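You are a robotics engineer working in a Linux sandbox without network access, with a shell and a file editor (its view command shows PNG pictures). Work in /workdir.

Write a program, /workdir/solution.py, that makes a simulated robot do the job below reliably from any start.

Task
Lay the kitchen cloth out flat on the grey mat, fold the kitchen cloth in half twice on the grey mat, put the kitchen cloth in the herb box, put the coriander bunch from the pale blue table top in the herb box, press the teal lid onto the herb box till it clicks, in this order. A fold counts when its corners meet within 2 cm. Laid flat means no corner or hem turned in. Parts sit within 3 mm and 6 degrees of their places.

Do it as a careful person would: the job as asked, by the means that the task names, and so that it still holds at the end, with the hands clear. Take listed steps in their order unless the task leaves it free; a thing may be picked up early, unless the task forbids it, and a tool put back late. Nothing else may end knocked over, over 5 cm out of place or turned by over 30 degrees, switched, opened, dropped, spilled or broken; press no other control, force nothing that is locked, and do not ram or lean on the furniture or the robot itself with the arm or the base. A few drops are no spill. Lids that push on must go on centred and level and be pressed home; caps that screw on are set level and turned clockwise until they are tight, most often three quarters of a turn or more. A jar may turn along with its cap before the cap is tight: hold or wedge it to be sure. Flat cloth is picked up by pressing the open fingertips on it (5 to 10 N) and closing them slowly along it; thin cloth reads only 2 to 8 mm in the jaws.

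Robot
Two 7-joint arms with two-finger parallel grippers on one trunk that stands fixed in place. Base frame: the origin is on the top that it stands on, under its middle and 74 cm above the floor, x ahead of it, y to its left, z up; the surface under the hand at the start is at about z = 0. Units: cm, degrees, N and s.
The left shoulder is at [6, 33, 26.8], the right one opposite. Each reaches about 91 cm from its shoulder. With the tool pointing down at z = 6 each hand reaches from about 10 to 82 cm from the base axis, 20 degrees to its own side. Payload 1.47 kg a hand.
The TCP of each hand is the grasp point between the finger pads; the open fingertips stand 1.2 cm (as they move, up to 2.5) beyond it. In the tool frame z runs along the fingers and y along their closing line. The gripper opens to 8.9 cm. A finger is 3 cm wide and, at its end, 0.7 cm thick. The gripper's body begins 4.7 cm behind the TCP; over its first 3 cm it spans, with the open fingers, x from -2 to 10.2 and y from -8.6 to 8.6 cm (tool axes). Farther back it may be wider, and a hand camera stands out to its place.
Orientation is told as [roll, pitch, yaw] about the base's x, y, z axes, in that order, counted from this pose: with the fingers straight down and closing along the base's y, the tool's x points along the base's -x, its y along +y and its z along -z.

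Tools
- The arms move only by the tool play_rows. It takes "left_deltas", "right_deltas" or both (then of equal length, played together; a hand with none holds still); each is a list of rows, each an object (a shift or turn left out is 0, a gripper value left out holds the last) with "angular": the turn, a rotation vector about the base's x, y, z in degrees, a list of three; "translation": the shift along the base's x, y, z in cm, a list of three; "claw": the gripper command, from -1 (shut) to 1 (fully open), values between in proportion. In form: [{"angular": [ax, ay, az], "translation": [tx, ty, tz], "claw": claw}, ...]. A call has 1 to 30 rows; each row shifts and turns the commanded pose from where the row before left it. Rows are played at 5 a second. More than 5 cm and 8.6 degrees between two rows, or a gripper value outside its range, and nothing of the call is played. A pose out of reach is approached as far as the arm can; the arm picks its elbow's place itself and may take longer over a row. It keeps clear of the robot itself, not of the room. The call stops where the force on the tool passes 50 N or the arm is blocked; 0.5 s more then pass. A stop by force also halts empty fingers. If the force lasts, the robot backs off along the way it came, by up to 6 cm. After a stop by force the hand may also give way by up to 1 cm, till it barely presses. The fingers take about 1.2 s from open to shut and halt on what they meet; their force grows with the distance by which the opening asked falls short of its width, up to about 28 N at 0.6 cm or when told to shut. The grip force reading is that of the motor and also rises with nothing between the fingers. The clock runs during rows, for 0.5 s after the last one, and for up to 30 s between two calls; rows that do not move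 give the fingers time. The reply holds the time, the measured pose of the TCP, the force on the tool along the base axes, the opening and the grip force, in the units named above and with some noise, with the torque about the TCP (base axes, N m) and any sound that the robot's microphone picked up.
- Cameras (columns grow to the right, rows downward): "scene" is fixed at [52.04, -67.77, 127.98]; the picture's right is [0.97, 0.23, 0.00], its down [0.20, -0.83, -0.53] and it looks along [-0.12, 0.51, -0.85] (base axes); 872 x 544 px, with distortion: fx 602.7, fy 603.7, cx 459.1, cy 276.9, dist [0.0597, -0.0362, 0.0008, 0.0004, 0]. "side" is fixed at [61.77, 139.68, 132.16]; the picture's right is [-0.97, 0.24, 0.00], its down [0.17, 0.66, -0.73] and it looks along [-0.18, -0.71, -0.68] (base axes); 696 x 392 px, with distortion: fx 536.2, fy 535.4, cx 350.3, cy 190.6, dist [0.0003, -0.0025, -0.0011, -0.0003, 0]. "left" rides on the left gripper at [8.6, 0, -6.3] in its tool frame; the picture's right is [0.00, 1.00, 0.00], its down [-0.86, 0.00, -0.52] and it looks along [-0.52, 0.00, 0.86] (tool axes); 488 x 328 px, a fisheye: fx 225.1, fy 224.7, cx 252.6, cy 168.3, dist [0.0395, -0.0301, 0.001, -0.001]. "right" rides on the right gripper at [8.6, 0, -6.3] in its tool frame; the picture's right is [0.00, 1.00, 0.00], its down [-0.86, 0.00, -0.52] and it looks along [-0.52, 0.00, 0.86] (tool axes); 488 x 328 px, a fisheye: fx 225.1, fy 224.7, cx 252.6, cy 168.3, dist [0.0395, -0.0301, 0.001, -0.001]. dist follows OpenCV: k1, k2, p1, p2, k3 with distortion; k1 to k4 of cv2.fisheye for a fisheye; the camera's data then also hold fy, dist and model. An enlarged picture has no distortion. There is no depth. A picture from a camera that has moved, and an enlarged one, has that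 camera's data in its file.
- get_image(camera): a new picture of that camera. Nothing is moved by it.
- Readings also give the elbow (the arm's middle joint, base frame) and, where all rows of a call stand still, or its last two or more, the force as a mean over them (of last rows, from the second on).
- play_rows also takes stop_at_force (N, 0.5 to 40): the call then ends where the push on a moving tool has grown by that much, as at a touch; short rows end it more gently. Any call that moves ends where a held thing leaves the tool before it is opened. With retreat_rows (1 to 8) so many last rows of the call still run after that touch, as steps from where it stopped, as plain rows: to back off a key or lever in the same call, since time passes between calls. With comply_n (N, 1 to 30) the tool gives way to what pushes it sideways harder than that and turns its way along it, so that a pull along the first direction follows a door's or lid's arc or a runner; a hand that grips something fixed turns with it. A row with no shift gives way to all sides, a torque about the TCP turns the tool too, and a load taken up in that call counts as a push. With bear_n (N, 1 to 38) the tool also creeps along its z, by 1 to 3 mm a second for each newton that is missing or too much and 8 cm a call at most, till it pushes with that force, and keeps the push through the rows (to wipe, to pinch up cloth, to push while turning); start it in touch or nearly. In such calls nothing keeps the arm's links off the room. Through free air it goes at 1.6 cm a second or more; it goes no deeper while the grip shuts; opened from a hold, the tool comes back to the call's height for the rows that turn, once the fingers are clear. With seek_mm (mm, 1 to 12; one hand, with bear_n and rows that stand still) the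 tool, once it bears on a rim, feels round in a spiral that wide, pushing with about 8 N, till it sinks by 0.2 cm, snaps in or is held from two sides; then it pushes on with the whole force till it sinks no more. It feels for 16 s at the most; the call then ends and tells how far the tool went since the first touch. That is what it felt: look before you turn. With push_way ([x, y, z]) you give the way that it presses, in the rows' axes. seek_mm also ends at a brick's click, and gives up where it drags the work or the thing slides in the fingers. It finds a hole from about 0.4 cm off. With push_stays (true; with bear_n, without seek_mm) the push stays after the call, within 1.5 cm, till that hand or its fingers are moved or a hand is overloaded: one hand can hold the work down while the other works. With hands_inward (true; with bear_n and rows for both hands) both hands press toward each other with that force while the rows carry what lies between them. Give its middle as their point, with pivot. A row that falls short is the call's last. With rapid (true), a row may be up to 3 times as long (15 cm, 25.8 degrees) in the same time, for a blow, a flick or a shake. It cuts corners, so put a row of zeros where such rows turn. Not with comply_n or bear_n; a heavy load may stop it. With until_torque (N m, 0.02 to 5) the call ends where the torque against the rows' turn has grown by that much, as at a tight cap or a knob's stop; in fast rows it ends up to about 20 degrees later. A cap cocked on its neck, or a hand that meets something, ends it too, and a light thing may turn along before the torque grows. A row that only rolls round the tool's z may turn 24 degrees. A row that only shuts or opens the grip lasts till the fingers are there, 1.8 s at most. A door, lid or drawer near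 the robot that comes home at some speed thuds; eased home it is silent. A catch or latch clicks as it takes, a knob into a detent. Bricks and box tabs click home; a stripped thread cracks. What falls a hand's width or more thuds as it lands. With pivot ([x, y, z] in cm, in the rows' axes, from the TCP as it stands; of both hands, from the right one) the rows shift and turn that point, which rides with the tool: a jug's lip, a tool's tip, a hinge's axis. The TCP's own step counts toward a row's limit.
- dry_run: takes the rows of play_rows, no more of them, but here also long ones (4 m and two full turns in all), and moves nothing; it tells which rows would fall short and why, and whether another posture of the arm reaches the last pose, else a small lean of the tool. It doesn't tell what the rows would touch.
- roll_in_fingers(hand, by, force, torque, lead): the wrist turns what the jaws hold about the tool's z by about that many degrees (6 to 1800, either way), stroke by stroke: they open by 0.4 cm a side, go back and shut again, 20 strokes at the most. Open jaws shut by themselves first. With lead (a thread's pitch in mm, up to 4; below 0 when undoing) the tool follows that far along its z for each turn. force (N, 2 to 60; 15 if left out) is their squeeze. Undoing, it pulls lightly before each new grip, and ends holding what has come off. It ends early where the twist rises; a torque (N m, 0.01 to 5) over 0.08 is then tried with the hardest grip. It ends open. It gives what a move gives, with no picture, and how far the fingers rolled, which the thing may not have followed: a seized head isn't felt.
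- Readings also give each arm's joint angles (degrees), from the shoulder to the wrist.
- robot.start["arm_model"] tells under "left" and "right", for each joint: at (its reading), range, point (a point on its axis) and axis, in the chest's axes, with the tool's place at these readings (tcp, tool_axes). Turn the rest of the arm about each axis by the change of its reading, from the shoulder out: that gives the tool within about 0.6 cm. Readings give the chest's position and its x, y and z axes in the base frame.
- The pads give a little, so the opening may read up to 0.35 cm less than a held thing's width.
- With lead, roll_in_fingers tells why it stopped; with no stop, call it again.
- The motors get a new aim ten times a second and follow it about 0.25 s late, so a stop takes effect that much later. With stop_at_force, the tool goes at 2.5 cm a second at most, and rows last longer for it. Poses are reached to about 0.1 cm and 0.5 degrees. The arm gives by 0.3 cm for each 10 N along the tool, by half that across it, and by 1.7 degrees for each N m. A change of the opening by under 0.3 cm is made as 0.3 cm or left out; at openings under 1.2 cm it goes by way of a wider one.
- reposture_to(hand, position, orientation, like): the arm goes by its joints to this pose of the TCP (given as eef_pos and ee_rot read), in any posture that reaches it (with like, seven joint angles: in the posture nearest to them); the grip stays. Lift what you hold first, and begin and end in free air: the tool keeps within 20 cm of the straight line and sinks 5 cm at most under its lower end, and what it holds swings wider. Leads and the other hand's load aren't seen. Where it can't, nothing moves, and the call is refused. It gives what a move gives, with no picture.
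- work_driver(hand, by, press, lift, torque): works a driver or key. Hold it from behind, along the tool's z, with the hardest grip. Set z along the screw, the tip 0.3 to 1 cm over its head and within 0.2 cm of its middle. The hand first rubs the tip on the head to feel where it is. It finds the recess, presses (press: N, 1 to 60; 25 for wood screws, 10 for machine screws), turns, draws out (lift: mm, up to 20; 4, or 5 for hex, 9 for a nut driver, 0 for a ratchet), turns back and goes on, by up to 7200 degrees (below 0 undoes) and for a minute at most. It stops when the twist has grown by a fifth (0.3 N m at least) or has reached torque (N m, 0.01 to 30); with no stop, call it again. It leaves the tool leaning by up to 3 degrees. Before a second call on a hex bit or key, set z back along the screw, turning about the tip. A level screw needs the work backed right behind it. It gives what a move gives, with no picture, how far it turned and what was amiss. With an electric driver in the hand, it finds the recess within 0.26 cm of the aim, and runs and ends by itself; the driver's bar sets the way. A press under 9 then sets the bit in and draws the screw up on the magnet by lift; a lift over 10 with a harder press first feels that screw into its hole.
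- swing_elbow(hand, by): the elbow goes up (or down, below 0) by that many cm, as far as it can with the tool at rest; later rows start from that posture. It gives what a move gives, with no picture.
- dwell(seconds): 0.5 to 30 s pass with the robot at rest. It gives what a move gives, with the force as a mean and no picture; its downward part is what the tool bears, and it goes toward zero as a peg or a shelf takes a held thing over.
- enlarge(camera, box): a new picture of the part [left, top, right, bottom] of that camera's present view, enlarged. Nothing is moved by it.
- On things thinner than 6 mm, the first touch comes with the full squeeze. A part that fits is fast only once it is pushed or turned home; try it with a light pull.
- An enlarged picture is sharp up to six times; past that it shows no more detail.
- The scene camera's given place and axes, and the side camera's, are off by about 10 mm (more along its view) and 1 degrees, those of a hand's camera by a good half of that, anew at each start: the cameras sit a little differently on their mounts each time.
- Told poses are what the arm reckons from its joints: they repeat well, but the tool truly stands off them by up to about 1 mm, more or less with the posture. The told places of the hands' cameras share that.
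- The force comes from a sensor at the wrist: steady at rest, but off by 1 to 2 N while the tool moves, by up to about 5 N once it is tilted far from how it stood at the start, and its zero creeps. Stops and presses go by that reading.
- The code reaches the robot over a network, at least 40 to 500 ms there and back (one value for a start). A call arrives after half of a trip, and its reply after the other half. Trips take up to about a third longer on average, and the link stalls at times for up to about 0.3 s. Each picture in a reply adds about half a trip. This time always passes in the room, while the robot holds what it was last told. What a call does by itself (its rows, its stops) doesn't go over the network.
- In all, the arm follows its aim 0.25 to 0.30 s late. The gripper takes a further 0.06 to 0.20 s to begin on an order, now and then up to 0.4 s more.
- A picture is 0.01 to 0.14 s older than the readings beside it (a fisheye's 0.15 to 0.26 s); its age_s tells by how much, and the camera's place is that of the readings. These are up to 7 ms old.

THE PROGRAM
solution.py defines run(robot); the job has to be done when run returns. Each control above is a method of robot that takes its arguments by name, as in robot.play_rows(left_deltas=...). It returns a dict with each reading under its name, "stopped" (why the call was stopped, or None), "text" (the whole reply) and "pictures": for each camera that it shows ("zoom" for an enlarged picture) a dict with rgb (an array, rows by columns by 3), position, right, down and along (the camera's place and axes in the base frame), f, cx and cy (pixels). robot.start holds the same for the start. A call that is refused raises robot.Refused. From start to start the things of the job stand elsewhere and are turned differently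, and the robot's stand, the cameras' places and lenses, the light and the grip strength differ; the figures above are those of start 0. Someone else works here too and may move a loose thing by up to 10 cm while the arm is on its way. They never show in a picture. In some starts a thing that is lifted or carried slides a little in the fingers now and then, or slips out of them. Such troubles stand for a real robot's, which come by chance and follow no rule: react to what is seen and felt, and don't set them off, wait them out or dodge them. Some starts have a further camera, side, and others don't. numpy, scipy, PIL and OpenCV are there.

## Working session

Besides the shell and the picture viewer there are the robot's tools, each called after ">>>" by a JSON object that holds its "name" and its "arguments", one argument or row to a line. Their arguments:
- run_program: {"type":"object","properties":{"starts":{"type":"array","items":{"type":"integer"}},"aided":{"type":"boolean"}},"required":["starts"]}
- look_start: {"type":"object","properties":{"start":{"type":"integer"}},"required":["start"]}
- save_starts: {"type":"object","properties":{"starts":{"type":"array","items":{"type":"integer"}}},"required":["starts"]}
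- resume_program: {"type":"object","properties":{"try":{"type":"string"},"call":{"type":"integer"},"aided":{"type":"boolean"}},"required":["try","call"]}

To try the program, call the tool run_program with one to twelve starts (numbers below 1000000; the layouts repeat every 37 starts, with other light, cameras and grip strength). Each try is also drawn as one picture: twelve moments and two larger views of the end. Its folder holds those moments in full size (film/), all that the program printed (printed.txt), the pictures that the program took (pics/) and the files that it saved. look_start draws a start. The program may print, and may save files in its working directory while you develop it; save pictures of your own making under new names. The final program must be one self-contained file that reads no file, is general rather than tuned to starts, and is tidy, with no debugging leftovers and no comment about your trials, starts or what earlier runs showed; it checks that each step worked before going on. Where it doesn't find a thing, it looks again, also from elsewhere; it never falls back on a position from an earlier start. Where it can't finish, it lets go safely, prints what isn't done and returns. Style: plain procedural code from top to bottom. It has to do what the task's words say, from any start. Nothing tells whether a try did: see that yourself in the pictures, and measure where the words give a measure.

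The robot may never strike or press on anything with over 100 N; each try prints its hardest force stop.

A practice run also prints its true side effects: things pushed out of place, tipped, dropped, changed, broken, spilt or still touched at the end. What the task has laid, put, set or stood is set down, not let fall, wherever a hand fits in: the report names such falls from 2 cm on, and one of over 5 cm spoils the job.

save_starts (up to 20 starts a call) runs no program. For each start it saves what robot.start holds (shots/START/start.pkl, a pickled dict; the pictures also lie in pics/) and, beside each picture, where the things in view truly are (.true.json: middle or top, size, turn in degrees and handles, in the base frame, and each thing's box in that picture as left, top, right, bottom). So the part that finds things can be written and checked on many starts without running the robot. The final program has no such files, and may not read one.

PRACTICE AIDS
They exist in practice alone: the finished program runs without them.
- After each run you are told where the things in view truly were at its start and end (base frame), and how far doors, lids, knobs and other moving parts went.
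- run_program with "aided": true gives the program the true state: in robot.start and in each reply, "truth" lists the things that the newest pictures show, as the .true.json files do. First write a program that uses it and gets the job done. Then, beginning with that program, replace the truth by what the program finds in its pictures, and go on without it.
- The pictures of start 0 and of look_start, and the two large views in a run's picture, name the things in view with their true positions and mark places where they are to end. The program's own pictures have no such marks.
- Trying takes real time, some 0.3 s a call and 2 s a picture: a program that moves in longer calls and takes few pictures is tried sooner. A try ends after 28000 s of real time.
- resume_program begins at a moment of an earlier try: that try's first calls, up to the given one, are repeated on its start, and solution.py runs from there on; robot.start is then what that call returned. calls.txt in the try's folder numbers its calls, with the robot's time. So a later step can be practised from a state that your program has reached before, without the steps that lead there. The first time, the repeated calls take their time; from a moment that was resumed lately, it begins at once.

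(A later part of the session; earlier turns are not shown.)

```bash
cd /workdir; cat > dev/core.py <<'E'
import cv2
import numpy as np
from scipy import ndimage, optimize
from scipy.spatial.transform import Rotation

HANDS = ("left", "right")
DOWN = np.diag([-1.0, 1.0, -1.0])
WRIST = 24.7
FULL_WIDTH = 8.9
now = {}


class Trouble(Exception):
    pass


def unit(v):
    v = np.asarray(v, float)
    return v / max(np.linalg.norm(v), 1e-9)


def heading(v):
    return np.degrees(np.arctan2(v[1], v[0]))


def towards(angle):
    return np.array([np.cos(np.radians(angle)), np.sin(np.radians(angle))])


def wrap(angle, period=360.0):
    return (angle + period / 2) % period - period / 2


def axes_of(pose):
    lean = Rotation.from_rotvec([pose[5], -pose[4], 0], degrees=True)
    return (lean * Rotation.from_euler("z", pose[3], degrees=True)).as_matrix() @ DOWN


def shoulder(hand):
    return np.add(now["model"][hand]["point"][0], now["reading"]["chest position"])


def bearing(hand, xy):
    return heading(np.asarray(xy[:2]) - shoulder(hand)[:2])


def pose_of(hand):
    reading = now["reading"]
    place = np.array(reading[hand + "_eef_pos"], float)
    turn = Rotation.from_euler("xyz", reading[hand + "_ee_rot"], degrees=True)
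    fingers = turn.apply([0, 0, -1.0])
    lean = unit(fingers[:2]) * np.degrees(np.arccos(np.clip(-fingers[2], -1, 1)))
    rest = Rotation.from_rotvec([lean[1], -lean[0], 0], degrees=True).inv() * turn
    yaw = heading(rest.apply([1.0, 0, 0]))
    wrist = reading[hand + "_joint angles"][6] * np.sign(now["model"][hand]["axis"][6][2])
    guess = bearing(hand, place) + wrist - 180
    return np.r_[place, guess + wrap(yaw - guess), lean]


def span(hand, pose):
    fingers = axes_of(pose)[:, 2]
    arm = pose[:3] - WRIST * fingers - shoulder(hand)
    return np.linalg.norm(arm - 7.6 * unit(arm - fingers * (arm @ fingers)))


def aim(hand, xy, z, yaw, lean=(0, 0), period=360.0):
    middle = bearing(hand, xy) - 180
    pose = np.r_[xy[0], xy[1], z, middle + wrap(yaw - middle, period), lean]
    outward = towards(bearing(hand, xy))
    for _ in range(45):
        length = span(hand, pose)
        if 16.5 < length < 61:
            break
        pose[4:] += outward if length >= 61 else -outward
    return pose


def claw_for(width):
    return float(np.clip(2 * width / FULL_WIDTH - 1, -1, 1))


def play(rows, **options):
    count = len(next(iter(rows.values())))
    for first in range(0, count, 30):
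        part = {hand + "_deltas": steps[first:first + 30] for hand, steps in rows.items()}
        now["reading"] = now["robot"].play_rows(**part, **options)
        if now["reading"]["stopped"]:
            break
    return now["reading"]["stopped"]


def move(paths, speed=24.0, widths=None, **options):
    paths = {hand: np.vstack([pose_of(hand), path]) for hand, path in paths.items()}
    legs = np.array([np.diff(path, axis=0) for path in paths.values()])
    turn = np.abs(legs[:, :, 3]) + np.linalg.norm(legs[:, :, 4:], axis=2)
    cost = np.maximum(np.linalg.norm(legs[:, :, :3], axis=2) * 5 / speed, turn / 8.3).max(axis=0)
    marks = np.r_[0, np.cumsum(cost + 1e-6)]
    ticks = np.linspace(0, marks[-1], int(np.ceil(marks[-1])) + 1)
    rows = {}
    for hand, path in paths.items():
        poses = np.stack([np.interp(ticks, marks, column) for column in path.T], axis=1)
        rows[hand] = []
        for before, after in zip(poses, poses[1:]):
            turn = Rotation.from_matrix(axes_of(after) @ axes_of(before).T).as_rotvec(degrees=True)
            row = {"translation": (after[:3] - before[:3]).tolist(), "angular": turn.tolist()}
            if widths and hand in widths:
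                row["claw"] = claw_for(widths[hand])
            rows[hand].append(row)
    return play(rows, **options)


def joints_for(hand, pose):
    model = now["model"][hand]
    side = np.sign(model["axis"][0][2])
    angle = bearing(hand, pose)
    return [side * angle, 0, 0, 100, 0, 90, side * (angle - pose[3] - 180)]


def settle_posture(hand, pose):
    angles = Rotation.from_matrix(axes_of(pose) @ DOWN).as_euler("xyz", degrees=True)
    now["reading"] = now["robot"].reposture_to(hand=hand, position=pose[:3].tolist(), orientation=angles.tolist(),
                                               like=[float(a) for a in joints_for(hand, pose)])


def project(picture, points):
    rays = np.asarray(points, float) - picture["position"]
    x, y, z = (rays @ picture[axis] for axis in ("right", "down", "along"))
    if picture.get("model") == "fisheye":
        radius = np.maximum(np.hypot(x, y), 1e-9)
        angle = np.arctan2(radius, z)
        scale = angle * np.polyval([*picture["dist"][3::-1], 1], angle ** 2) / radius
        scale = np.where(angle < 1.15, scale, 1e3)
        u, v = x * scale, y * scale
    else:
        z = np.maximum(z, 1e-3)
        u, v = x / z, y / z
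        if picture.get("model") == "radial":
            k1, k2, p1, p2, k3 = picture["dist"]
            r2 = np.minimum(u * u + v * v, 2)
            gain = np.polyval([k3, k2, k1, 1], r2)
            u, v = u * gain + 2 * p1 * u * v + p2 * (r2 + 2 * u * u), v * gain + p1 * (r2 + 2 * v * v) + 2 * p2 * u * v
    return np.stack([picture["f"] * u + picture["cx"], picture.get("fy", picture["f"]) * v + picture["cy"]], axis=-1)


def snap(camera):
    return now["robot"].get_image(camera=camera)["pictures"][camera]
E
cat > dev/dbg.py <<'E'
import time,pickle,os,numpy as np,cv2,core
from core import *
LOG={}
def log(*a):
    with open('log.txt','a') as f: print(*a,file=f)
def r1(v): return np.round(np.array(v,float),1).tolist()
class Proxy:
    def __init__(s,robot):
        s.r=robot; s.start=robot.start; s.Refused=robot.Refused; s.n=0; s.last=robot.start; s.truth=robot.start.get('truth'); s.pics=[]; s.tag=''; s.t0=time.time()
    def __getattr__(s,name):
        def f(**k):
            t=time.time(); r=getattr(s.r,name)(**k); s.n+=1
            if r.get('truth'): s.truth=r['truth']
            msg=f'{s.n} {name} w{time.time()-s.t0:.0f}'
            if 'time_s' in r:
                s.last=r; msg+=f" t{r['time_s']} "+' '.join(f'{a}={b}' for a,b in k.items() if not a.endswith('deltas') and a not in('position','orientation','like'))
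                for h in HANDS:
                    if h+'_deltas' in k or k.get('hand')==h:
                        msg+=f"\n     {h[0]} n{len(k.get(h+'_deltas',[]))} {r1(r[h+'_eef_pos'])} {np.round(r[h+'_ee_rot']).astype(int).tolist()} F{r1(r[h+'_wrist_force'])} w{r[h+'_width']} q{np.round(r[h+'_joint angles']).astype(int).tolist()}"
                extra=[l for l in r['text'].split('\n') if not l.startswith(('time_s','left_','right_','chest','left joints','right joints'))]
                if r['stopped']: msg+='\n     STOP '+r['stopped'][:150]
                if extra: msg+='\n     '+' | '.join(extra)[:300]
                c=truth('kitchen cloth',r.get('truth') or [])
                if c: msg+=f"\n     cloth {c['own_corners']} {c['lies_open']} top{c['top_z']}"
            for cam,p in r.get('pictures',{}).items():
                q=dict(p); q['rgb']=cv2.imencode('.png',p['rgb'])[1]
                s.pics.append(dict(n=s.n,tag=s.tag,camera=k.get('camera'),pic=q,truth=r.get('truth'),reading={a:b for a,b in s.last.items() if a not in('pictures','text','truth')}))
                pickle.dump(s.pics,open('pics.pkl','wb')); msg+=' '+k.get('camera','')+' '+s.tag
            log(msg); return r
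        return f
def truth(name,lst=None,key='centre'):
    for t in (now['robot'].truth if lst is None else lst):
        if t['name']==name and key in t: return t
def begin(robot):
    p=Proxy(robot); now.update(robot=p,reading=robot.start,model=robot.start.get('arm_model') or pickle.load(open('/workdir/shots/0/start.pkl','rb'))['arm_model']); return p
def start_no(): return int(os.getcwd().split('start')[-1].split('_')[0])
def tag(t): now['robot'].tag=t; log('==',t)
def load(d):
    L=pickle.load(open(d+'/pics.pkl','rb'))
    for e in L: e['pic']['rgb']=cv2.imdecode(e['pic']['rgb'],1)
    return L
E
cat > solution.py <<'E'
import sys; sys.path.insert(0,'/workdir/dev')
from dbg import *
def oc(): return np.array(truth('kitchen cloth')['own_corners'])
def pinch(hand,xy,yaw,ground,width=4.0):
    top=aim(hand,xy,9,yaw,period=180); low=aim(hand,xy,ground+3.0,top[3])
    move({hand:[top,low]},widths={hand:width})
    play({hand:[{'translation':[0,0,0]}]*2+[{'claw':claw_for(w)} for w in np.linspace(width,0,5)[1:]]},bear_n=6)
def look(hand,xy,z=26):
    move({hand:[aim(hand,[xy[0]+2,xy[1]],z,-180,(12,0))]},widths={hand:8.9}); snap(hand)
def stretch(xy,z,most):
    L,R=pose_of('left'),pose_of('right'); d=np.linalg.norm(L[:2]-R[:2])
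    def at(w): return {'left':[aim('left',[xy[0],xy[1]+w/2],z,-180)],'right':[aim('right',[xy[0],xy[1]-w/2],z,-180)]}
    move(at(most-8))
    move(at(most+1),speed=2.5,stop_at_force=3)
    L,R=pose_of('left'),pose_of('right'); d=np.linalg.norm(L[:2]-R[:2]); log('stretched',d)
    return d
def lay(m,w,h,x_end):
    def at(x,z): return [aim('left',[x,m[1]+w/2],z,-180),aim('right',[x,m[1]-w/2],z,-180)]
    P=np.array([at(x_end-h-8,h+4),at(x_end-h-3,h),at(x_end-8,7),at(x_end,3.3)])
    move({'left':P[:,0],'right':P[:,1]},speed=15)
def run(robot):
    robot=begin(robot)
    m=np.array(truth('grey mat',key='top')['top'])
    settle_posture('left',aim('left',[40,42],45,-180,(20,0)))
    settle_posture('right',aim('right',[40,-10],45,-180,(20,0)))
    tag('survey'); snap('left'); snap('right')
    cl=truth('kitchen cloth'); ce=np.array(cl['centre'])
    tag('heap'); look('left',[max(ce[0],26),ce[1]],24)
    tips=np.array(cl['corners']); tip=max(tips,key=lambda t:np.linalg.norm(t[:2]-ce[:2])-3*max(0,22-np.linalg.norm(t[:2]-[6,33])))
    u=unit(ce[:2]-tip[:2]); g=tip[:2]+2*u
    pinch('left',g,heading(u),0)
    p=pose_of('left')
    move({'left':[aim('left',g,30,p[3]),aim('left',[36,m[1]+12],43,-180),aim('left',[36,m[1]-14],41,-180),aim('left',[36,m[1]-8],30,-180),aim('left',[36,m[1]+14],12,-180),aim('left',[36,m[1]+22],10,-180)],
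          'right':[aim('right',[36,min(m[1]-42,-10)],42,-180)]*6})
    tag('trail'); look('right',[36,m[1]-8])
    c=oc(); k=np.argmin(c[:,1]); u=unit(pose_of('left')[:2]-c[k,:2]); g=c[k,:2]+1.8*u
    pinch('right',g,heading(u),0.3)
    L,R=pose_of('left'),pose_of('right')
    move({'left':[aim('left',L[:2]-[0,3],20,-180)],'right':[aim('right',R[:2]+[0,3],20,R[3])]})
    w=stretch([24,m[1]],26,36)
    lay(m,w-0.7,18,46)
    play({'left':[{'claw':claw_for(4)}]})
    L=pose_of('left'); move({'left':[aim('left',L[:2],12,L[3]),aim('left',[38,m[1]+4],28,-180,(12,0))]},widths={'left':8.9})
    tag('diag'); snap('left')
    c=oc(); ks=[(k+1)%4,(k+3)%4]; j=max(ks,key=lambda j:c[j,1]); o=[(j+1)%4,(j+3)%4]
    u=unit(unit(c[o[0],:2]-c[j,:2])+unit(c[o[1],:2]-c[j,:2])); g=c[j,:2]+1.8*u; ln=np.linalg.norm(c[j]-c[k]); log('edge',ln)
    pinch('left',g,heading(u),0.3)
    L,R=pose_of('left'),pose_of('right'); mid=(L+R)[:2]/2
    move({'left':[aim('left',.9*L[:2]+.1*mid,20,L[3])],'right':[aim('right',.9*R[:2]+.1*mid,20,R[3])]})
    long=ln>26
    w=stretch([22,m[1]],27 if long else 35,30 if long else 22)
    lay(m,w-0.7,22 if long else 30,46 if long else 50)
    play({h:[{'claw':claw_for(4)}] for h in HANDS})
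    L,R=pose_of('left'),pose_of('right')
    move({'left':[aim('left',L[:2],12,L[3]),aim('left',[40,m[1]+2],28,-180,(12,0))],'right':[aim('right',R[:2],12,R[3]),aim('right',[36,m[1]-30],32,-180)]},widths={'left':8.9})
    tag('flat'); snap('left')
    print(oc().tolist(),time.time()-robot.t0)
E
```

```text
(no output)
```

>>> {"name": "run_program", "arguments": {
  "starts": [0,1,2,4,7,15,16,19],
  "aided": true
}}

```text
start 0: the program ran to its end; ended at 79 s after 29 calls; force stops 0; side effects: none; picture: runs/006_start0/film.png
truly, at the start (base frame, cm): kitchen cloth middle [22.4, 43.4, 2.2], its own corners [[18.7, 34.4, 0.1], [26.0, 35.6, 0.1], [20.3, 49.4, 0.1], [11.0, 45.9, 0.1]], 24% lying open; grey mat top [36.4, 8.0, 0.3], turned -90.0 degrees; herb box top [46.2, -27.1, 0.4], turned -82.0 degrees; coriander bunch middle [10.9, -16.0, 1.7], turned -116.0 degrees; herb box middle [46.2, -27.1, 3.5], turned -82.0 degrees; herb box lid middle [55.4, 43.7, 1.8], turned 127.0 degrees; rack post middle [40.4, -45.0, 10.1], turned -90.0 degrees; rack post middle [34.4, -45.0, 10.1], turned -90.0 degrees; rack post middle [28.4, -45.0, 10.1], turned -90.0 degrees
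truly, at the end (base frame, cm): kitchen cloth middle [38.0, 20.7, 1.2], its own corners [[40.9, 11.9, 0.4], [48.4, 20.5, 2.4], [25.4, 16.3, 1.0], [22.2, 30.5, 0.2]], 45% lying open; grey mat top [36.4, 8.0, 0.3], turned -90.0 degrees; herb box top [46.2, -27.1, 0.4], turned -82.0 degrees; coriander bunch middle [10.9, -16.0, 1.7], turned -116.0 degrees; herb box middle [46.2, -27.1, 3.5], turned -82.0 degrees; herb box lid middle [55.4, 43.7, 1.8], turned 127.0 degrees; rack post middle [34.4, -45.0, 10.1], turned -90.0 degrees; rack post middle [40.4, -45.0, 10.1], turned -90.0 degrees; rack post middle [28.4, -45.0, 10.1], turned -90.0 degrees; rack post middle [22.4, -45.0, 10.1], turned -90.0 degrees; post holder middle [31.4, -45.0, 1.8], turned -90.0 degrees
[[40.9, 11.9, 0.4], [48.4, 20.5, 2.4], [25.4, 16.3, 1.0], [22.2, 30.5, 0.2]] 180.01492762565613

start 1: the program ran to its end; ended at 80 s after 29 calls; force stops 0; side effects: none; picture: runs/006_start1/film.png
truly, at the start (base frame, cm): kitchen cloth middle [21.1, 43.7, 1.9], its own corners [[19.0, 33.5, 0.1], [29.5, 37.1, 1.5], [22.2, 51.3, 1.1], [11.4, 42.3, 0.1]], 25% lying open; grey mat top [36.4, 8.0, 0.3], turned -90.0 degrees; herb box top [51.4, -23.4, 0.4], turned -171.0 degrees; coriander bunch middle [26.7, -31.9, 1.7], turned 135.0 degrees; herb box middle [51.4, -23.4, 3.5], turned -171.0 degrees; herb box lid middle [54.1, 41.0, 1.8], turned 87.0 degrees
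truly, at the end (base frame, cm): kitchen cloth middle [47.0, 20.5, 1.6], its own corners [[44.9, 20.3, 0.4], [43.2, 27.1, 0.4], [35.2, 17.8, 2.6], [35.6, 23.0, 0.6]], 26% lying open; grey mat top [36.4, 8.0, 0.3], turned -90.0 degrees; herb box top [51.4, -23.4, 0.4], turned -171.0 degrees; coriander bunch middle [26.7, -31.9, 1.7], turned 135.0 degrees; herb box middle [51.4, -23.4, 3.5], turned -171.0 degrees; herb box lid middle [54.1, 41.0, 1.8], turned 87.0 degrees; rack post middle [34.4, -45.0, 10.1], turned -90.0 degrees; rack post middle [40.4, -45.0, 10.1], turned -90.0 degrees; rack post middle [28.4, -45.0, 10.1], turned -90.0 degrees; rack post middle [22.4, -45.0, 10.1], turned -90.0 degrees; post holder middle [31.4, -45.0, 1.8], turned -90.0 degrees
[[44.9, 20.3, 0.4], [43.2, 27.1, 0.4], [35.2, 17.8, 2.6], [35.6, 23.0, 0.6]] 183.82352209091187

start 2: the program ran to its end; ended at 95 s after 30 calls; force stops 0; side effects: none; picture: runs/006_start2/film.png
truly, at the start (base frame, cm): kitchen cloth middle [22.8, 50.1, 2.0], its own corners [[19.9, 41.9, 0.1], [29.1, 44.3, 0.1], [22.7, 57.7, 2.6], [11.8, 46.4, 0.1]], 27% lying open; grey mat top [36.4, 18.0, 0.3], turned -90.0 degrees; herb box top [40.3, -17.1, 0.4], turned -103.0 degrees; coriander bunch middle [16.9, -13.6, 1.7], turned 44.0 degrees; herb box middle [40.3, -17.1, 3.5], turned -103.0 degrees; herb box lid middle [54.2, 47.3, 1.8], turned 146.0 degrees
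truly, at the end (base frame, cm): kitchen cloth middle [39.9, 18.6, 0.5], its own corners [[28.6, 2.8, 0.4], [43.7, 5.7, 0.6], [44.0, 32.1, 2.3], [28.3, 34.4, 1.1]], 83% lying open; grey mat top [36.4, 18.0, 0.3], turned -90.0 degrees; herb box top [40.3, -17.1, 0.4], turned -103.0 degrees; coriander bunch middle [16.9, -13.6, 1.7], turned 44.0 degrees; herb box middle [40.3, -17.1, 3.5], turned -103.0 degrees; herb box lid middle [54.2, 47.3, 1.8], turned 146.0 degrees; rack post middle [34.4, -35.0, 10.1], turned -90.0 degrees; rack post middle [40.4, -35.0, 10.1], turned -90.0 degrees; rack post middle [28.4, -35.0, 10.1], turned -90.0 degrees; rack post middle [22.4, -35.0, 10.1], turned -90.0 degrees; post holder middle [31.4, -35.0, 1.8], turned -90.0 degrees
[[28.6, 2.8, 0.4], [43.7, 5.7, 0.6], [44.0, 32.1, 2.3], [28.3, 34.4, 1.1]] 203.5913441181183

start 4: the program ran to its end; ended at 80 s after 30 calls; force stops 1, the hardest at 50 N; side effects: none; picture: runs/006_start4/film.png
truly, at the start (base frame, cm): kitchen cloth middle [23.2, 41.8, 1.7], its own corners [[16.8, 34.8, 0.1], [25.2, 31.7, 0.1], [29.5, 47.7, 0.1], [17.4, 52.8, 0.2]], 32% lying open; grey mat top [36.4, 8.0, 0.3], turned -90.0 degrees; herb box top [47.1, -27.7, 0.4], turned 24.0 degrees; coriander bunch middle [10.6, -13.5, 1.7], turned -72.0 degrees; herb box middle [47.1, -27.7, 3.5], turned 24.0 degrees; herb box lid middle [54.4, 41.9, 1.8], turned -167.0 degrees
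truly, at the end (base frame, cm): kitchen cloth middle [36.9, 18.1, 1.3], its own corners [[20.2, 9.3, 0.8], [26.0, 18.2, 0.4], [52.3, 19.2, 0.7], [39.3, 18.8, 0.4]], 37% lying open; grey mat top [36.4, 8.0, 0.3], turned -90.0 degrees; herb box top [47.1, -27.7, 0.4], turned 24.0 degrees; coriander bunch middle [10.6, -13.5, 1.7], turned -72.0 degrees; herb box middle [47.1, -27.7, 3.5], turned 24.0 degrees; herb box lid middle [54.4, 41.9, 1.8], turned -167.0 degrees; rack post middle [34.4, -45.0, 10.1], turned -90.0 degrees; rack post middle [40.4, -45.0, 10.1], turned -90.0 degrees; rack post middle [28.4, -45.0, 10.1], turned -90.0 degrees; rack post middle [22.4, -45.0, 10.1], turned -90.0 degrees; post holder middle [31.4, -45.0, 1.8], turned -90.0 degrees
[[20.2, 9.3, 0.8], [26.0, 18.2, 0.4], [52.3, 19.2, 0.7], [39.3, 18.8, 0.4]] 122.18334817886353

start 7: the program ran to its end; ended at 89 s after 30 calls; force stops 0; side effects: none; picture: runs/006_start7/film.png
truly, at the start (base frame, cm): kitchen cloth middle [26.0, 52.9, 2.0], its own corners [[21.8, 42.9, 0.1], [29.6, 44.0, 0.1], [29.2, 59.6, 0.3], [19.7, 53.5, 0.1]], 25% lying open; grey mat top [36.4, 18.0, 0.3], turned -90.0 degrees; herb box top [50.6, -16.9, 0.4], turned -103.0 degrees; coriander bunch middle [11.2, -21.9, 1.7], turned -9.0 degrees; herb box middle [50.6, -16.9, 3.5], turned -103.0 degrees; herb box lid middle [52.7, 49.7, 1.8], turned -168.0 degrees; rack post middle [40.4, -35.0, 10.1], turned -90.0 degrees; rack post middle [34.4, -35.0, 10.1], turned -90.0 degrees; rack post middle [28.4, -35.0, 10.1], turned -90.0 degrees
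truly, at the end (base frame, cm): kitchen cloth middle [45.2, 16.8, 0.7], its own corners [[38.9, -1.2, 0.4], [46.7, 11.3, 2.5], [48.4, 31.1, 2.6], [31.9, 30.0, 0.8]], 68% lying open; grey mat top [36.4, 18.0, 0.3], turned -90.0 degrees; herb box top [50.6, -16.9, 0.4], turned -103.0 degrees; coriander bunch middle [11.2, -21.9, 1.7], turned -9.0 degrees; herb box middle [50.6, -16.9, 3.5], turned -103.0 degrees; herb box lid middle [52.7, 49.7, 1.8], turned -168.0 degrees; rack post middle [34.4, -35.0, 10.1], turned -90.0 degrees; rack post middle [40.4, -35.0, 10.1], turned -90.0 degrees; rack post middle [28.4, -35.0, 10.1], turned -90.0 degrees; rack post middle [22.4, -35.0, 10.1], turned -90.0 degrees; post holder middle [31.4, -35.0, 1.8], turned -90.0 degrees
[[38.9, -1.2, 0.4], [46.7, 11.3, 2.5], [48.4, 31.1, 2.6], [31.9, 30.0, 0.8]] 197.16913485527039

start 15: the program ran to its end; ended at 86 s after 29 calls; force stops 0; side effects: none; picture: runs/006_start15/film.png
truly, at the start (base frame, cm): kitchen cloth middle [26.5, 73.0, 2.0], its own corners [[24.8, 63.5, 0.1], [32.1, 67.5, 0.1], [25.7, 79.1, 2.8], [14.5, 72.5, 0.1]], 27% lying open; grey mat top [36.4, 38.0, 0.3], turned -90.0 degrees; herb box top [47.8, 2.5, 0.4], turned 92.0 degrees; coriander bunch middle [18.7, 14.0, 1.7], turned 65.0 degrees; herb box middle [47.8, 2.5, 3.5], turned 92.0 degrees; herb box lid middle [56.7, 67.4, 1.8], turned 150.0 degrees; rack post middle [40.4, -15.0, 10.1], turned -90.0 degrees; rack post middle [34.4, -15.0, 10.1], turned -90.0 degrees; rack post middle [28.4, -15.0, 10.1], turned -90.0 degrees; rack post middle [22.4, -15.0, 10.1], turned -90.0 degrees; post holder middle [31.4, -15.0, 1.8], turned -90.0 degrees; yellow basket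 middle [33.4, -29.5, 3.1], turned 0.0 degrees
truly, at the end (base frame, cm): kitchen cloth middle [26.4, 72.7, 1.9], its own corners [[25.0, 63.2, 0.1], [32.1, 67.5, 0.1], [25.4, 79.3, 2.7], [14.0, 69.4, 0.1]], 28% lying open; grey mat top [36.4, 38.0, 0.3], turned -90.0 degrees; herb box top [47.8, 2.5, 0.4], turned 92.0 degrees; coriander bunch middle [18.7, 14.0, 1.7], turned 65.0 degrees; herb box middle [47.8, 2.5, 3.5], turned 92.0 degrees; herb box lid middle [56.7, 67.4, 1.8], turned 150.0 degrees; rack post middle [34.4, -15.0, 10.1], turned -90.0 degrees; rack post middle [40.4, -15.0, 10.1], turned -90.0 degrees; rack post middle [28.4, -15.0, 10.1], turned -90.0 degrees; rack post middle [22.4, -15.0, 10.1], turned -90.0 degrees; post holder middle [31.4, -15.0, 1.8], turned -90.0 degrees
[[25.0, 63.2, 0.1], [32.1, 67.5, 0.1], [25.4, 79.3, 2.7], [14.0, 69.4, 0.1]] 98.13688850402832

start 16: the program ran to its end; ended at 82 s after 30 calls; force stops 0; side effects: none; picture: runs/006_start16/film.png
truly, at the start (base frame, cm): kitchen cloth middle [23.9, 46.5, 2.0], its own corners [[23.9, 36.9, 0.3], [31.3, 41.9, 0.1], [23.3, 55.9, 0.1], [15.0, 42.9, 0.1]], 25% lying open; grey mat top [31.4, 13.0, 0.3], turned -90.0 degrees; herb box top [39.2, -21.9, 0.4], turned -77.0 degrees; coriander bunch middle [13.1, -15.1, 1.7], turned 88.0 degrees; herb box middle [39.2, -21.9, 3.5], turned -77.0 degrees; herb box lid middle [53.2, 44.6, 1.8], turned 29.0 degrees; rack post middle [35.4, -40.0, 10.1], turned -90.0 degrees; rack post middle [29.4, -40.0, 10.1], turned -90.0 degrees
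truly, at the end (base frame, cm): kitchen cloth middle [41.6, 6.0, 1.3], its own corners [[50.4, -0.3, 4.2], [51.1, 2.3, 0.1], [26.0, 4.0, 0.4], [29.4, -2.9, 0.4]], 36% lying open; grey mat top [31.4, 13.0, 0.3], turned -90.0 degrees; herb box top [39.2, -21.9, 0.4], turned -77.0 degrees; coriander bunch middle [13.1, -15.1, 1.7], turned 88.0 degrees; herb box middle [39.2, -21.9, 3.5], turned -77.0 degrees; herb box lid middle [53.2, 44.6, 1.8], turned 29.0 degrees; rack post middle [35.4, -40.0, 10.1], turned -90.0 degrees; rack post middle [29.4, -40.0, 10.1], turned -90.0 degrees; rack post middle [23.4, -40.0, 10.1], turned -90.0 degrees; rack post middle [17.4, -40.0, 10.1], turned -90.0 degrees; post holder middle [26.4, -40.0, 1.8], turned -90.0 degrees
[[50.4, -0.3, 4.2], [51.1, 2.3, 0.1], [26.0, 4.0, 0.4], [29.4, -2.9, 0.4]] 171.1412534713745

start 19: the program ran to its end; ended at 83 s after 30 calls; force stops 0; side effects: none; picture: runs/006_start19/film.png
truly, at the start (base frame, cm): kitchen cloth middle [29.2, 33.0, 2.1], its own corners [[23.4, 24.8, 0.1], [32.8, 23.0, 0.1], [30.0, 40.4, 0.1], [19.6, 43.3, 1.2]], 30% lying open; grey mat top [36.4, -2.0, 0.3], turned -90.0 degrees; herb box top [43.3, -36.5, 0.4], turned -83.0 degrees; coriander bunch middle [16.4, -20.6, 1.7], turned 89.0 degrees; herb box middle [43.3, -36.5, 3.5], turned -83.0 degrees; herb box lid middle [54.3, 32.2, 1.8], turned -179.0 degrees; rack post middle [40.4, -55.0, 10.1], turned -90.0 degrees; rack post middle [34.4, -55.0, 10.1], turned -90.0 degrees; rack post middle [28.4, -55.0, 10.1], turned -90.0 degrees; rack post middle [22.4, -55.0, 10.1], turned -90.0 degrees
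truly, at the end (base frame, cm): kitchen cloth middle [37.9, 10.4, 1.2], its own corners [[45.0, 11.4, 0.4], [25.5, 12.5, 1.2], [24.5, 2.1, 1.5], [38.1, 14.6, 0.5]], 40% lying open; grey mat top [36.4, -2.0, 0.3], turned -90.0 degrees; herb box top [43.5, -36.5, 0.4], turned -83.0 degrees; coriander bunch middle [16.4, -20.6, 1.7], turned 89.0 degrees; herb box middle [43.5, -36.5, 3.5], turned -83.0 degrees; herb box lid middle [54.3, 32.2, 1.8], turned -179.0 degrees; rack post middle [34.4, -55.0, 10.1], turned -90.0 degrees; rack post middle [40.4, -55.0, 10.1], turned -90.0 degrees; rack post middle [28.4, -55.0, 10.1], turned -90.0 degrees; rack post middle [22.4, -55.0, 10.1], turned -90.0 degrees; post holder middle [31.4, -55.0, 1.8], turned -90.0 degrees
[[45.0, 11.4, 0.4], [25.5, 12.5, 1.2], [24.5, 2.1, 1.5], [38.1, 14.6, 0.5]] 178.34977054595947
```

```bash
cd /workdir; cut -c1-200 runs/006_start1/log.txt
```

```text
1 reposture_to w4 t4.4 hand=left
     l n0 [40.1, 41.9, 45.0] [0, 20, -180] F[-1.1, -0.1, -0.3] w8.89 q[-18, -36, -1, 118, 6, 79, -18]
     cloth [[19.0, 33.5, 0.1], [29.5, 37.1, 1.5], [22.2, 51.3, 1.1], [11.4, 42.3, 0.1]] 0.25 top7.3
2 reposture_to w8 t8.8 hand=right
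     r n0 [40.0, -10.0, 45.0] [0, 20, 180] F[-0.2, 0.1, -0.1] w8.89 q[35, -23, 5, 108, -11, 79, 40]
     cloth [[19.0, 33.5, 0.1], [29.5, 37.1, 1.5], [22.2, 51.3, 1.1], [11.4, 42.3, 0.1]] 0.25 top7.3
== survey
3 get_image w10 left survey
4 get_image w11 right survey
== heap
5 play_rows w13 t11.2 
     l n6 [27.9, 43.7, 24.0] [0, 12, 180] F[-0.9, 0.1, -0.2] w8.89 q[-23, -60, -7, 162, 0, 68, -27]
     cloth [[19.0, 33.5, 0.1], [29.5, 37.1, 1.5], [22.2, 51.3, 1.1], [11.4, 42.3, 0.1]] 0.25 top7.3
6 get_image w14 left heap
7 play_rows w18 t14.0 
     l n8 [27.9, 38.4, 3.0] [3, -2, 142] F[0.0, 0.0, 0.6] w4.06 q[-7, -19, -9, 175, -6, 28, -48]
     cloth [[17.8, 34.5, 0.1], [29.1, 36.3, 1.5], [22.3, 51.7, 1.1], [11.4, 42.3, 0.1]] 0.26 top7.0
8 play_rows w33 t17.5 bear_n=6
     l n6 [28.0, 38.4, 2.7] [3, -2, 142] F[-0.1, 0.5, 5.6] w0.39 q[-7, -17, -9, 174, -6, 27, -48]
     cloth [[19.3, 34.9, 0.2], [29.9, 36.4, 2.0], [22.3, 51.7, 1.1], [11.4, 42.2, 0.1]] 0.23 top6.8
9 play_rows w52 t23.6 
     l n27 [35.8, 29.9, 9.8] [0, 0, 180] F[-0.1, -0.5, -0.1] w0.35 q[-19, -23, 28, 161, 16, 40, -6]
     r n27 [36.0, -34.1, 42.0] [0, 0, 180] F[-0.1, 0.1, 0.2] w8.89 q[28, -34, -19, 113, -11, 99, 11]
     cloth [[33.5, 20.5, 0.7], [38.6, 29.6, 8.7], [36.2, 10.4, 0.4], [30.9, 1.8, 0.4]] 0.36 top9.8
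== trail
10 play_rows w59 t26.8 
     r n8 [38.1, -0.1, 26.0] [0, 12, 180] F[-0.2, -0.1, 0.1] w8.89 q[37, -9, 12, 124, -8, 58, 53]
     cloth [[33.5, 20.6, 0.8], [38.6, 29.5, 8.7], [36.2, 10.4, 0.4], [30.9, 1.8, 0.4]] 0.36 top9.8
11 get_image w61 right trail
12 play_rows w68 t31.2 
     r n13 [31.2, 3.7, 3.3] [0, 0, -100] F[-0.2, 0.0, 0.0] w4.06 q[44, 16, 11, 134, -6, 30, -21]
     cloth [[33.5, 20.6, 0.8], [38.6, 29.5, 8.7], [36.2, 10.4, 0.4], [30.9, 1.8, 0.4]] 0.36 top9.8
13 play_rows w82 t38.7 bear_n=6
     r n6 [31.2, 3.8, 2.9] [0, 0, -100] F[-1.1, -0.5, 6.1] w0.0 q[44, 16, 11, 134, -6, 29, -21]
     cloth [[33.5, 20.6, 0.7], [38.6, 29.5, 8.7], [36.1, 10.4, 0.4], [32.2, 1.7, 0.4]] 0.35 top9.8
14 play_rows w86 t39.8 
     l n4 [35.9, 28.2, 15.7] [0, 0, 180] F[-0.1, 0.1, 0.0] w0.35 q[-17, -31, 26, 155, 16, 54, -4]
     r n4 [31.1, 5.3, 12.4] [0, 0, -100] F[0.1, -0.1, -0.3] w0.0 q[44, 6, 13, 128, -2, 46, -22]
     STOP stopped in row 3 (right hand): the held thing left the tool; the commanded pose is now the measured one
     stopped in row 3 (right hand): the held thing left the tool; the commanded pose is now the measured one
     cloth [[34.1, 24.1, 1.8], [38.6, 27.9, 14.6], [36.6, 13.0, 0.4], [33.5, 3.5, 0.4]] 0.32 top15.6
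15 play_rows w92 t42.5 
     l n10 [23.9, 22.0, 26.0] [0, 0, 180] F[-0.1, 0.1, -0.5] w0.35 q[-4, -62, 23, 153, 20, 88, 6]
     r n10 [24.0, -5.9, 26.0] [0, 0, 180] F[0.5, 0.1, 0.3] w0.0 q[37, -31, 16, 139, 9, 71, 48]
     cloth [[21.7, 21.4, 11.5], [26.7, 21.7, 24.9], [26.5, 23.9, 0.6], [28.5, 14.5, 0.4]] 0.14 top26.0
16 play_rows w98 t45.2 stop_at_force=3
     l n10 [24.1, 26.5, 26.0] [0, 0, 180] F[-0.1, -0.2, -0.1] w0.35 q[-6, -64, 16, 155, 15, 89, 0]
     r n10 [24.0, -10.7, 26.0] [0, 0, -180] F[0.0, 0.0, 0.1] w0.0 q[36, -39, 12, 145, 8, 74, 43]
     cloth [[21.6, 25.5, 11.5], [26.8, 26.2, 24.8], [26.7, 25.6, 0.7], [27.1, 15.0, 0.4]] 0.16 top25.9
stretched 37.190012100024916
17 play_rows w108 t48.6 
     l n13 [46.1, 26.3, 3.3] [0, 0, -180] F[-0.6, 0.0, 1.9] w0.35 q[-24, 12, 32, 142, -13, 28, 19]
     r n13 [46.0, -10.1, 3.3] [0, 0, -180] F[-0.2, -0.2, 0.3] w0.0 q[24, 18, 6, 130, -4, 32, 32]
     cloth [[33.6, 27.7, 0.8], [48.8, 26.0, 2.2], [26.2, 27.5, 0.6], [26.6, 14.9, 0.4]] 0.33 top4.4
18 play_rows w112 t50.1 
     l n1 [46.0, 26.3, 3.3] [0, 0, -180] F[0.0, -0.1, 0.5] w3.98 q[-24, 12, 32, 142, -13, 28, 19]
     cloth [[33.9, 27.9, 0.4], [49.0, 26.1, 1.2], [26.2, 27.5, 0.5], [26.5, 14.8, 0.4]] 0.35 top4.5
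19 play_rows w115 t52.3 
     l n7 [37.9, 11.9, 28.0] [0, 12, 180] F[-0.5, 0.1, 0.1] w8.89 q[-12, -36, 40, 136, 20, 63, 17]
     cloth [[33.9, 27.9, 0.4], [48.8, 26.1, 0.9], [26.2, 27.5, 0.5], [26.5, 14.8, 0.4]] 0.35 top4.8
== diag
20 get_image w117 left diag
edge 15.045597362683875
21 play_rows w120 t55.5 
     l n11 [34.8, 26.4, 3.2] [0, 0, 117] F[-0.2, 0.1, 0.7] w3.98 q[-6, -7, 21, 164, 6, 23, -54]
     cloth [[34.0, 27.8, 0.4], [48.2, 27.8, 1.0], [26.1, 27.5, 0.4], [26.5, 14.8, 0.4]] 0.38 top4.6
22 play_rows w139 t63.2 bear_n=6
     l n6 [34.8, 26.3, 3.1] [0, 0, 117] F[-1.0, 0.4, 6.0] w0.23 q[-6, -7, 21, 164, 6, 23, -54]
     cloth [[34.1, 27.7, 0.4], [47.2, 30.3, 1.3], [26.3, 27.6, 0.4], [27.1, 15.4, 0.4]] 0.36 top4.6
23 play_rows w144 t64.8 
     l n4 [35.3, 24.5, 19.7] [0, 0, 117] F[0.1, 0.0, -0.2] w0.23 q[-1, -32, 16, 150, 10, 61, -55]
     r n4 [45.4, -8.4, 20.0] [0, 0, -180] F[0.1, -0.2, 0.0] w0.0 q[24, 1, 8, 121, 0, 58, 32]
     cloth [[36.1, 20.0, 6.3], [41.7, 26.2, 5.7], [38.9, 29.6, 2.1], [37.9, 18.2, 0.4]] 0.12 top19.4
24 play_rows w150 t67.1 
     l n8 [22.0, 15.0, 35.0] [0, 0, 180] F[0.2, 0.1, -0.3] w0.23 q[-9, -59, 30, 132, 25, 102, 12]
     r n8 [22.0, 1.1, 35.0] [0, 0, 180] F[-0.2, -0.5, 0.1] w0.0 q[35, -22, 24, 116, 9, 84, 57]
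     cloth [[26.0, 14.0, 21.5], [23.6, 21.8, 21.0], [16.8, 13.5, 16.5], [24.1, 15.3, 13.2]] 0.13 top34.7
25 play_rows w156 t70.0 stop_at_force=3
     l n10 [22.0, 19.5, 35.1] [0, 0, 180] F[-0.1, 0.2, -0.1] w0.23 q[-8, -61, 23, 136, 21, 102, 7]
     r n10 [22.0, -3.5, 35.0] [0, 0, -180] F[0.0, 0.0, -0.1] w0.0 q[37, -29, 18, 123, 9, 85, 52]
     cloth [[26.3, 18.7, 21.4], [23.6, 26.2, 21.0], [16.8, 19.2, 16.5], [24.8, 20.4, 13.2]] 0.12 top34.7
stretched 23.01000869187146
26 play_rows w171 t74.9 
     l n20 [50.1, 19.1, 3.4] [0, -1, -180] F[-2.6, 0.0, 6.1] w0.23 q[-33, 28, 50, 128, -35, 39, 43]
     r n20 [50.0, -3.2, 3.3] [0, 0, 180] F[0.0, -0.1, 0.4] w0.0 q[23, 29, 11, 114, -9, 39, 40]
     cloth [[44.7, 20.2, 0.4], [42.4, 25.1, 1.8], [34.9, 17.8, 2.7], [35.7, 22.9, 1.5]] 0.23 top4.4
27 play_rows w178 t77.5 
     l n1 [50.1, 19.1, 3.5] [0, 0, -180] F[-0.2, 0.1, 0.3] w3.94 q[-33, 28, 50, 128, -35, 39, 43]
     r n1 [50.0, -3.2, 3.3] [0, 0, -180] F[0.1, -0.1, 0.0] w4.02 q[23, 28, 11, 114, -9, 38, 40]
     cloth [[44.9, 20.3, 0.4], [43.4, 26.3, 0.4], [35.2, 17.7, 2.5], [35.6, 23.0, 0.6]] 0.26 top4.5
28 play_rows w182 t80.0 
     l n9 [39.9, 10.0, 27.8] [0, 12, -180] F[-0.3, 0.1, 0.1] w8.89 q[-27, -38, 52, 131, 28, 64, 12]
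     r n9 [36.0, -22.0, 32.0] [0, 0, -180] F[0.2, -0.5, 0.1] w4.02 q[14, -32, 4, 131, 2, 81, 18]
     cloth [[44.9, 20.3, 0.4], [43.2, 27.1, 0.4], [35.2, 17.8, 2.6], [35.6, 23.0, 0.6]] 0.26 top5.4
== flat
29 get_image w184 left flat
```

```bash
cd /workdir; cat > dev/show.py <<'E'
import sys; sys.path.insert(0,'/workdir/dev')
from dbg import *
import glob
# show.py runprefix tags(comma) cols height
pre,tags,cols,H=sys.argv[1],sys.argv[2].split(','),int(sys.argv[3]),int(sys.argv[4])
starts=sys.argv[5].split(',') if len(sys.argv)>5 else None
ims=[]
for d in sorted(glob.glob(f'/workdir/runs/{pre}_start*'),key=lambda d:int(d.split('start')[-1].split('_')[0])):
    if starts and d.split('start')[-1] not in starts: continue
    if not os.path.exists(d+'/pics.pkl'): continue
    for e in load(d):
        if 'all' in tags or e['tag'] in tags:
            im=np.ascontiguousarray(e['pic']['rgb'][:,:,::-1]); s=H/im.shape[0]
            im=cv2.resize(im,None,fx=s,fy=s,interpolation=cv2.INTER_AREA if s<1 else cv2.INTER_CUBIC)[:H]
            c=truth('kitchen cloth',e['truth'] or [])
            if c:
                for k,p in enumerate(project(e['pic'],c['own_corners'])*s):
                    if np.abs(p).max()<5000: cv2.circle(im,(int(p[0]),int(p[1])),4,(255,0,0),1)
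            cv2.putText(im,f"{d.split('start')[-1]} {e['tag']} {e['n']}",(3,14),0,0.45,(0,255,255),1,cv2.LINE_AA); ims.append(im)
rows=[np.hstack(ims[i:i+cols]) for i in range(0,len(ims),cols)]
W=max(r.shape[1] for r in rows)
cv2.imwrite('/tmp/m.png',np.vstack([np.pad(r,((0,0),(0,W-r.shape[1]),(0,0))) for r in rows]))
E
python3 dev/show.py 006 heap,trail,diag,flat 4 270 0,2,4,7,16,19; grep -B3 -A2 "STOP" runs/006_start4/log.txt | cut -c1-220 | head -30; for s in 0 2 4 7 15 16 19; do echo $s; grep -A1 bear_n runs/006_start$s/log.txt | grep -v "^--" | cut -c1-100| paste - -; grep stretched runs/006_start$s/log.txt; done
```

```text
15 play_rows w50 t38.6 
     l n3 [36.1, 28.1, 18.7] [2, -1, -179] F[1.1, -0.1, 3.9] w0.0 q[36, -33, -26, 151, -13, 60, 21]
     r n3 [32.4, 19.5, 20.9] [-6, 4, 173] F[0.6, 0.9, 5.1] w0.0 q[46, 19, 20, 99, -9, 56, 76]
     STOP stopped in row 3 (right hand): the force on the tool passed its limit at 50 N (the readings are from after the stop) (hand on the other arm); the comm
     right hand out of reach, approached as far as the arm can: row 3 (row 3: the arm would meet the other arm; short by 1.5 cm and 1.0 degrees) | stops so far: 1, the hardest at 50 N | stopped in row 3 (right hand): the
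     cloth [[16.8, 34.8, 0.1], [25.2, 31.7, 0.1], [29.5, 47.7, 0.1], [15.4, 51.9, 0.1]] 0.32 top4.6
0
8 play_rows w32 t17.9 bear_n=6	     l n6 [26.0, 50.7, 2.8] [0, 0, -116] F[1.0, -1.2, 7.0] w0.97 q[-45, -11, 4, 170, 3, 22, 21]
13 play_rows w86 t39.1 bear_n=6	     r n6 [32.8, 10.5, 3.0] [0, 0, -99] F[-2.1, -0.4, 5.8] w0.08 q[44, 26, 15, 119, -10, 36, -16]
22 play_rows w139 t60.8 bear_n=6	     l n6 [26.1, 26.2, 3.3] [-1, -7, 168] F[-0.5, -0.1, 5.9] w1.12 q[-12, -25, 40, 174, 28, 36, -12]
stretched 37.12003367455369
stretched 22.96013937239929
2
8 play_rows w41 t23.3 bear_n=6	     l n6 [16.6, 54.9, 2.7] [0, 0, -37] F[-0.6, -0.5, 5.6] w0.88 q[-71, -16, 9, 174, 7, 22, 74]
14 play_rows w99 t48.2 bear_n=6	     r n6 [38.8, 17.1, 2.9] [0, 1, -84] F[-0.6, -0.9, 5.8] w0.24 q[37, 42, 24, 96, -21, 47, -27]
23 play_rows w167 t78.3 bear_n=6	     l n6 [26.6, 21.4, 3.0] [-1, -2, 177] F[1.0, 0.3, 1.8] w0.29 q[-6, -22, 46, 172, 34, 30, 4]
stretched 28.571372035658346
stretched 26.650067542128294
4
8 play_rows w30 t19.3 bear_n=6	     l n6 [18.3, 51.0, 2.6] [-5, -3, -62] F[0.2, -0.3, 3.9] w0.0 q[-66, -18, 13, 174, 9, 30, 57]
14 play_rows w48 t36.0 bear_n=6	     r n6 [32.0, 17.5, 14.8] [-1, 6, 175] F[-0.1, -0.2, -0.1] w0.0 q[48, 22, 18, 103, -14, 54, 79]
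23 play_rows w83 t62.5 bear_n=6	     l n6 [28.1, 46.9, 2.7] [1, 0, -151] F[0.7, -0.2, 4.8] w0.32 q[18, -21, -62, 169, -42, 27, 25]
stretched 36.98039074969328
stretched 23.050054229871133
7
8 play_rows w32 t21.8 bear_n=6	     l n6 [20.2, 59.7, 2.8] [0, 0, -48] F[-0.7, -1.5, 7.7] w0.84 q[-62, -4, 0, 163, 0, 22, 69]
14 play_rows w94 t45.7 bear_n=6	     r n6 [33.2, 18.2, 3.1] [0, 1, -98] F[1.5, 0.5, 6.3] w0.35 q[42, 38, 23, 101, -20, 44, -8]
23 play_rows w156 t70.4 bear_n=6	     l n6 [29.2, 23.0, 3.0] [0, 0, 172] F[0.7, -0.4, 2.4] w0.27 q[-10, -18, 42, 171, 29, 25, -4]
stretched 27.32080708910335
stretched 23.130054042306085
15
8 play_rows w31 t21.9 bear_n=6	     l n6 [16.6, 72.7, 2.6] [0, 0, -177] F[0.0, -0.2, 4.4] w0.0 q[-34, 16, -39, 141, 21, 28, -88]
13 play_rows w45 t36.1 bear_n=6	     r n6 [32.8, 45.1, 17.6] [7, 28, -104] F[-0.8, 0.5, -0.2] w4.0 q[68, 73, 22, 23, -29, 58, 4]
22 play_rows w80 t68.8 bear_n=6	     l n6 [15.7, 72.3, 2.6] [0, 0, 176] F[0.0, -0.9, 7.6] w0.16 q[-28, 16, -45, 142, 25, 28, -98]
     right hand out of reach, approached as far as the arm can: row 12 (row 12: the arm is stretched; short by 1.0 cm and 3.0 degrees)
     right hand out of reach, approached as far as the arm can: row 2 (row 2: the arm is stretched; short by 0.0 cm and 0.0 degrees)
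stretched 37.010021615773205
stretched 23.06003469208145
16
8 play_rows w27 t20.3 bear_n=6	     l n6 [23.6, 54.0, 2.7] [0, 0, -86] F[-0.1, 0.2, 6.6] w0.28 q[-54, -10, 4, 168, 2, 21, 42]
14 play_rows w68 t40.0 bear_n=6	     r n6 [35.1, 6.4, 3.2] [0, 0, -92] F[0.4, 1.2, 6.3] w1.2 q[38, 23, 15, 124, -10, 34, -28]
23 play_rows w132 t65.3 bear_n=6	     l n6 [32.6, 16.9, 2.9] [0, 0, 170] F[-0.3, -0.2, 4.2] w0.15 q[-30, -8, 66, 161, 20, 23, 8]
stretched 29.050337347438838
stretched 23.030425527983628
19
8 play_rows w30 t18.2 bear_n=6	     l n6 [32.6, 24.0, 2.7] [0, 0, 110] F[0.6, 0.3, 4.8] w0.4 q[8, -8, 12, 167, 5, 21, -54]
14 play_rows w84 t40.4 bear_n=6	     r n6 [32.5, 0.6, 2.9] [0, 0, -100] F[-1.1, 0.3, 6.3] w0.12 q[47, 14, 4, 138, -2, 28, -27]
23 play_rows w142 t66.5 bear_n=6	     l n6 [29.7, 14.6, 3.0] [0, 0, 94] F[-1.7, -0.4, 6.3] w0.25 q[10, -6, 30, 163, 9, 22, -55]
stretched 36.99000135171665
stretched 22.97007836294861
```

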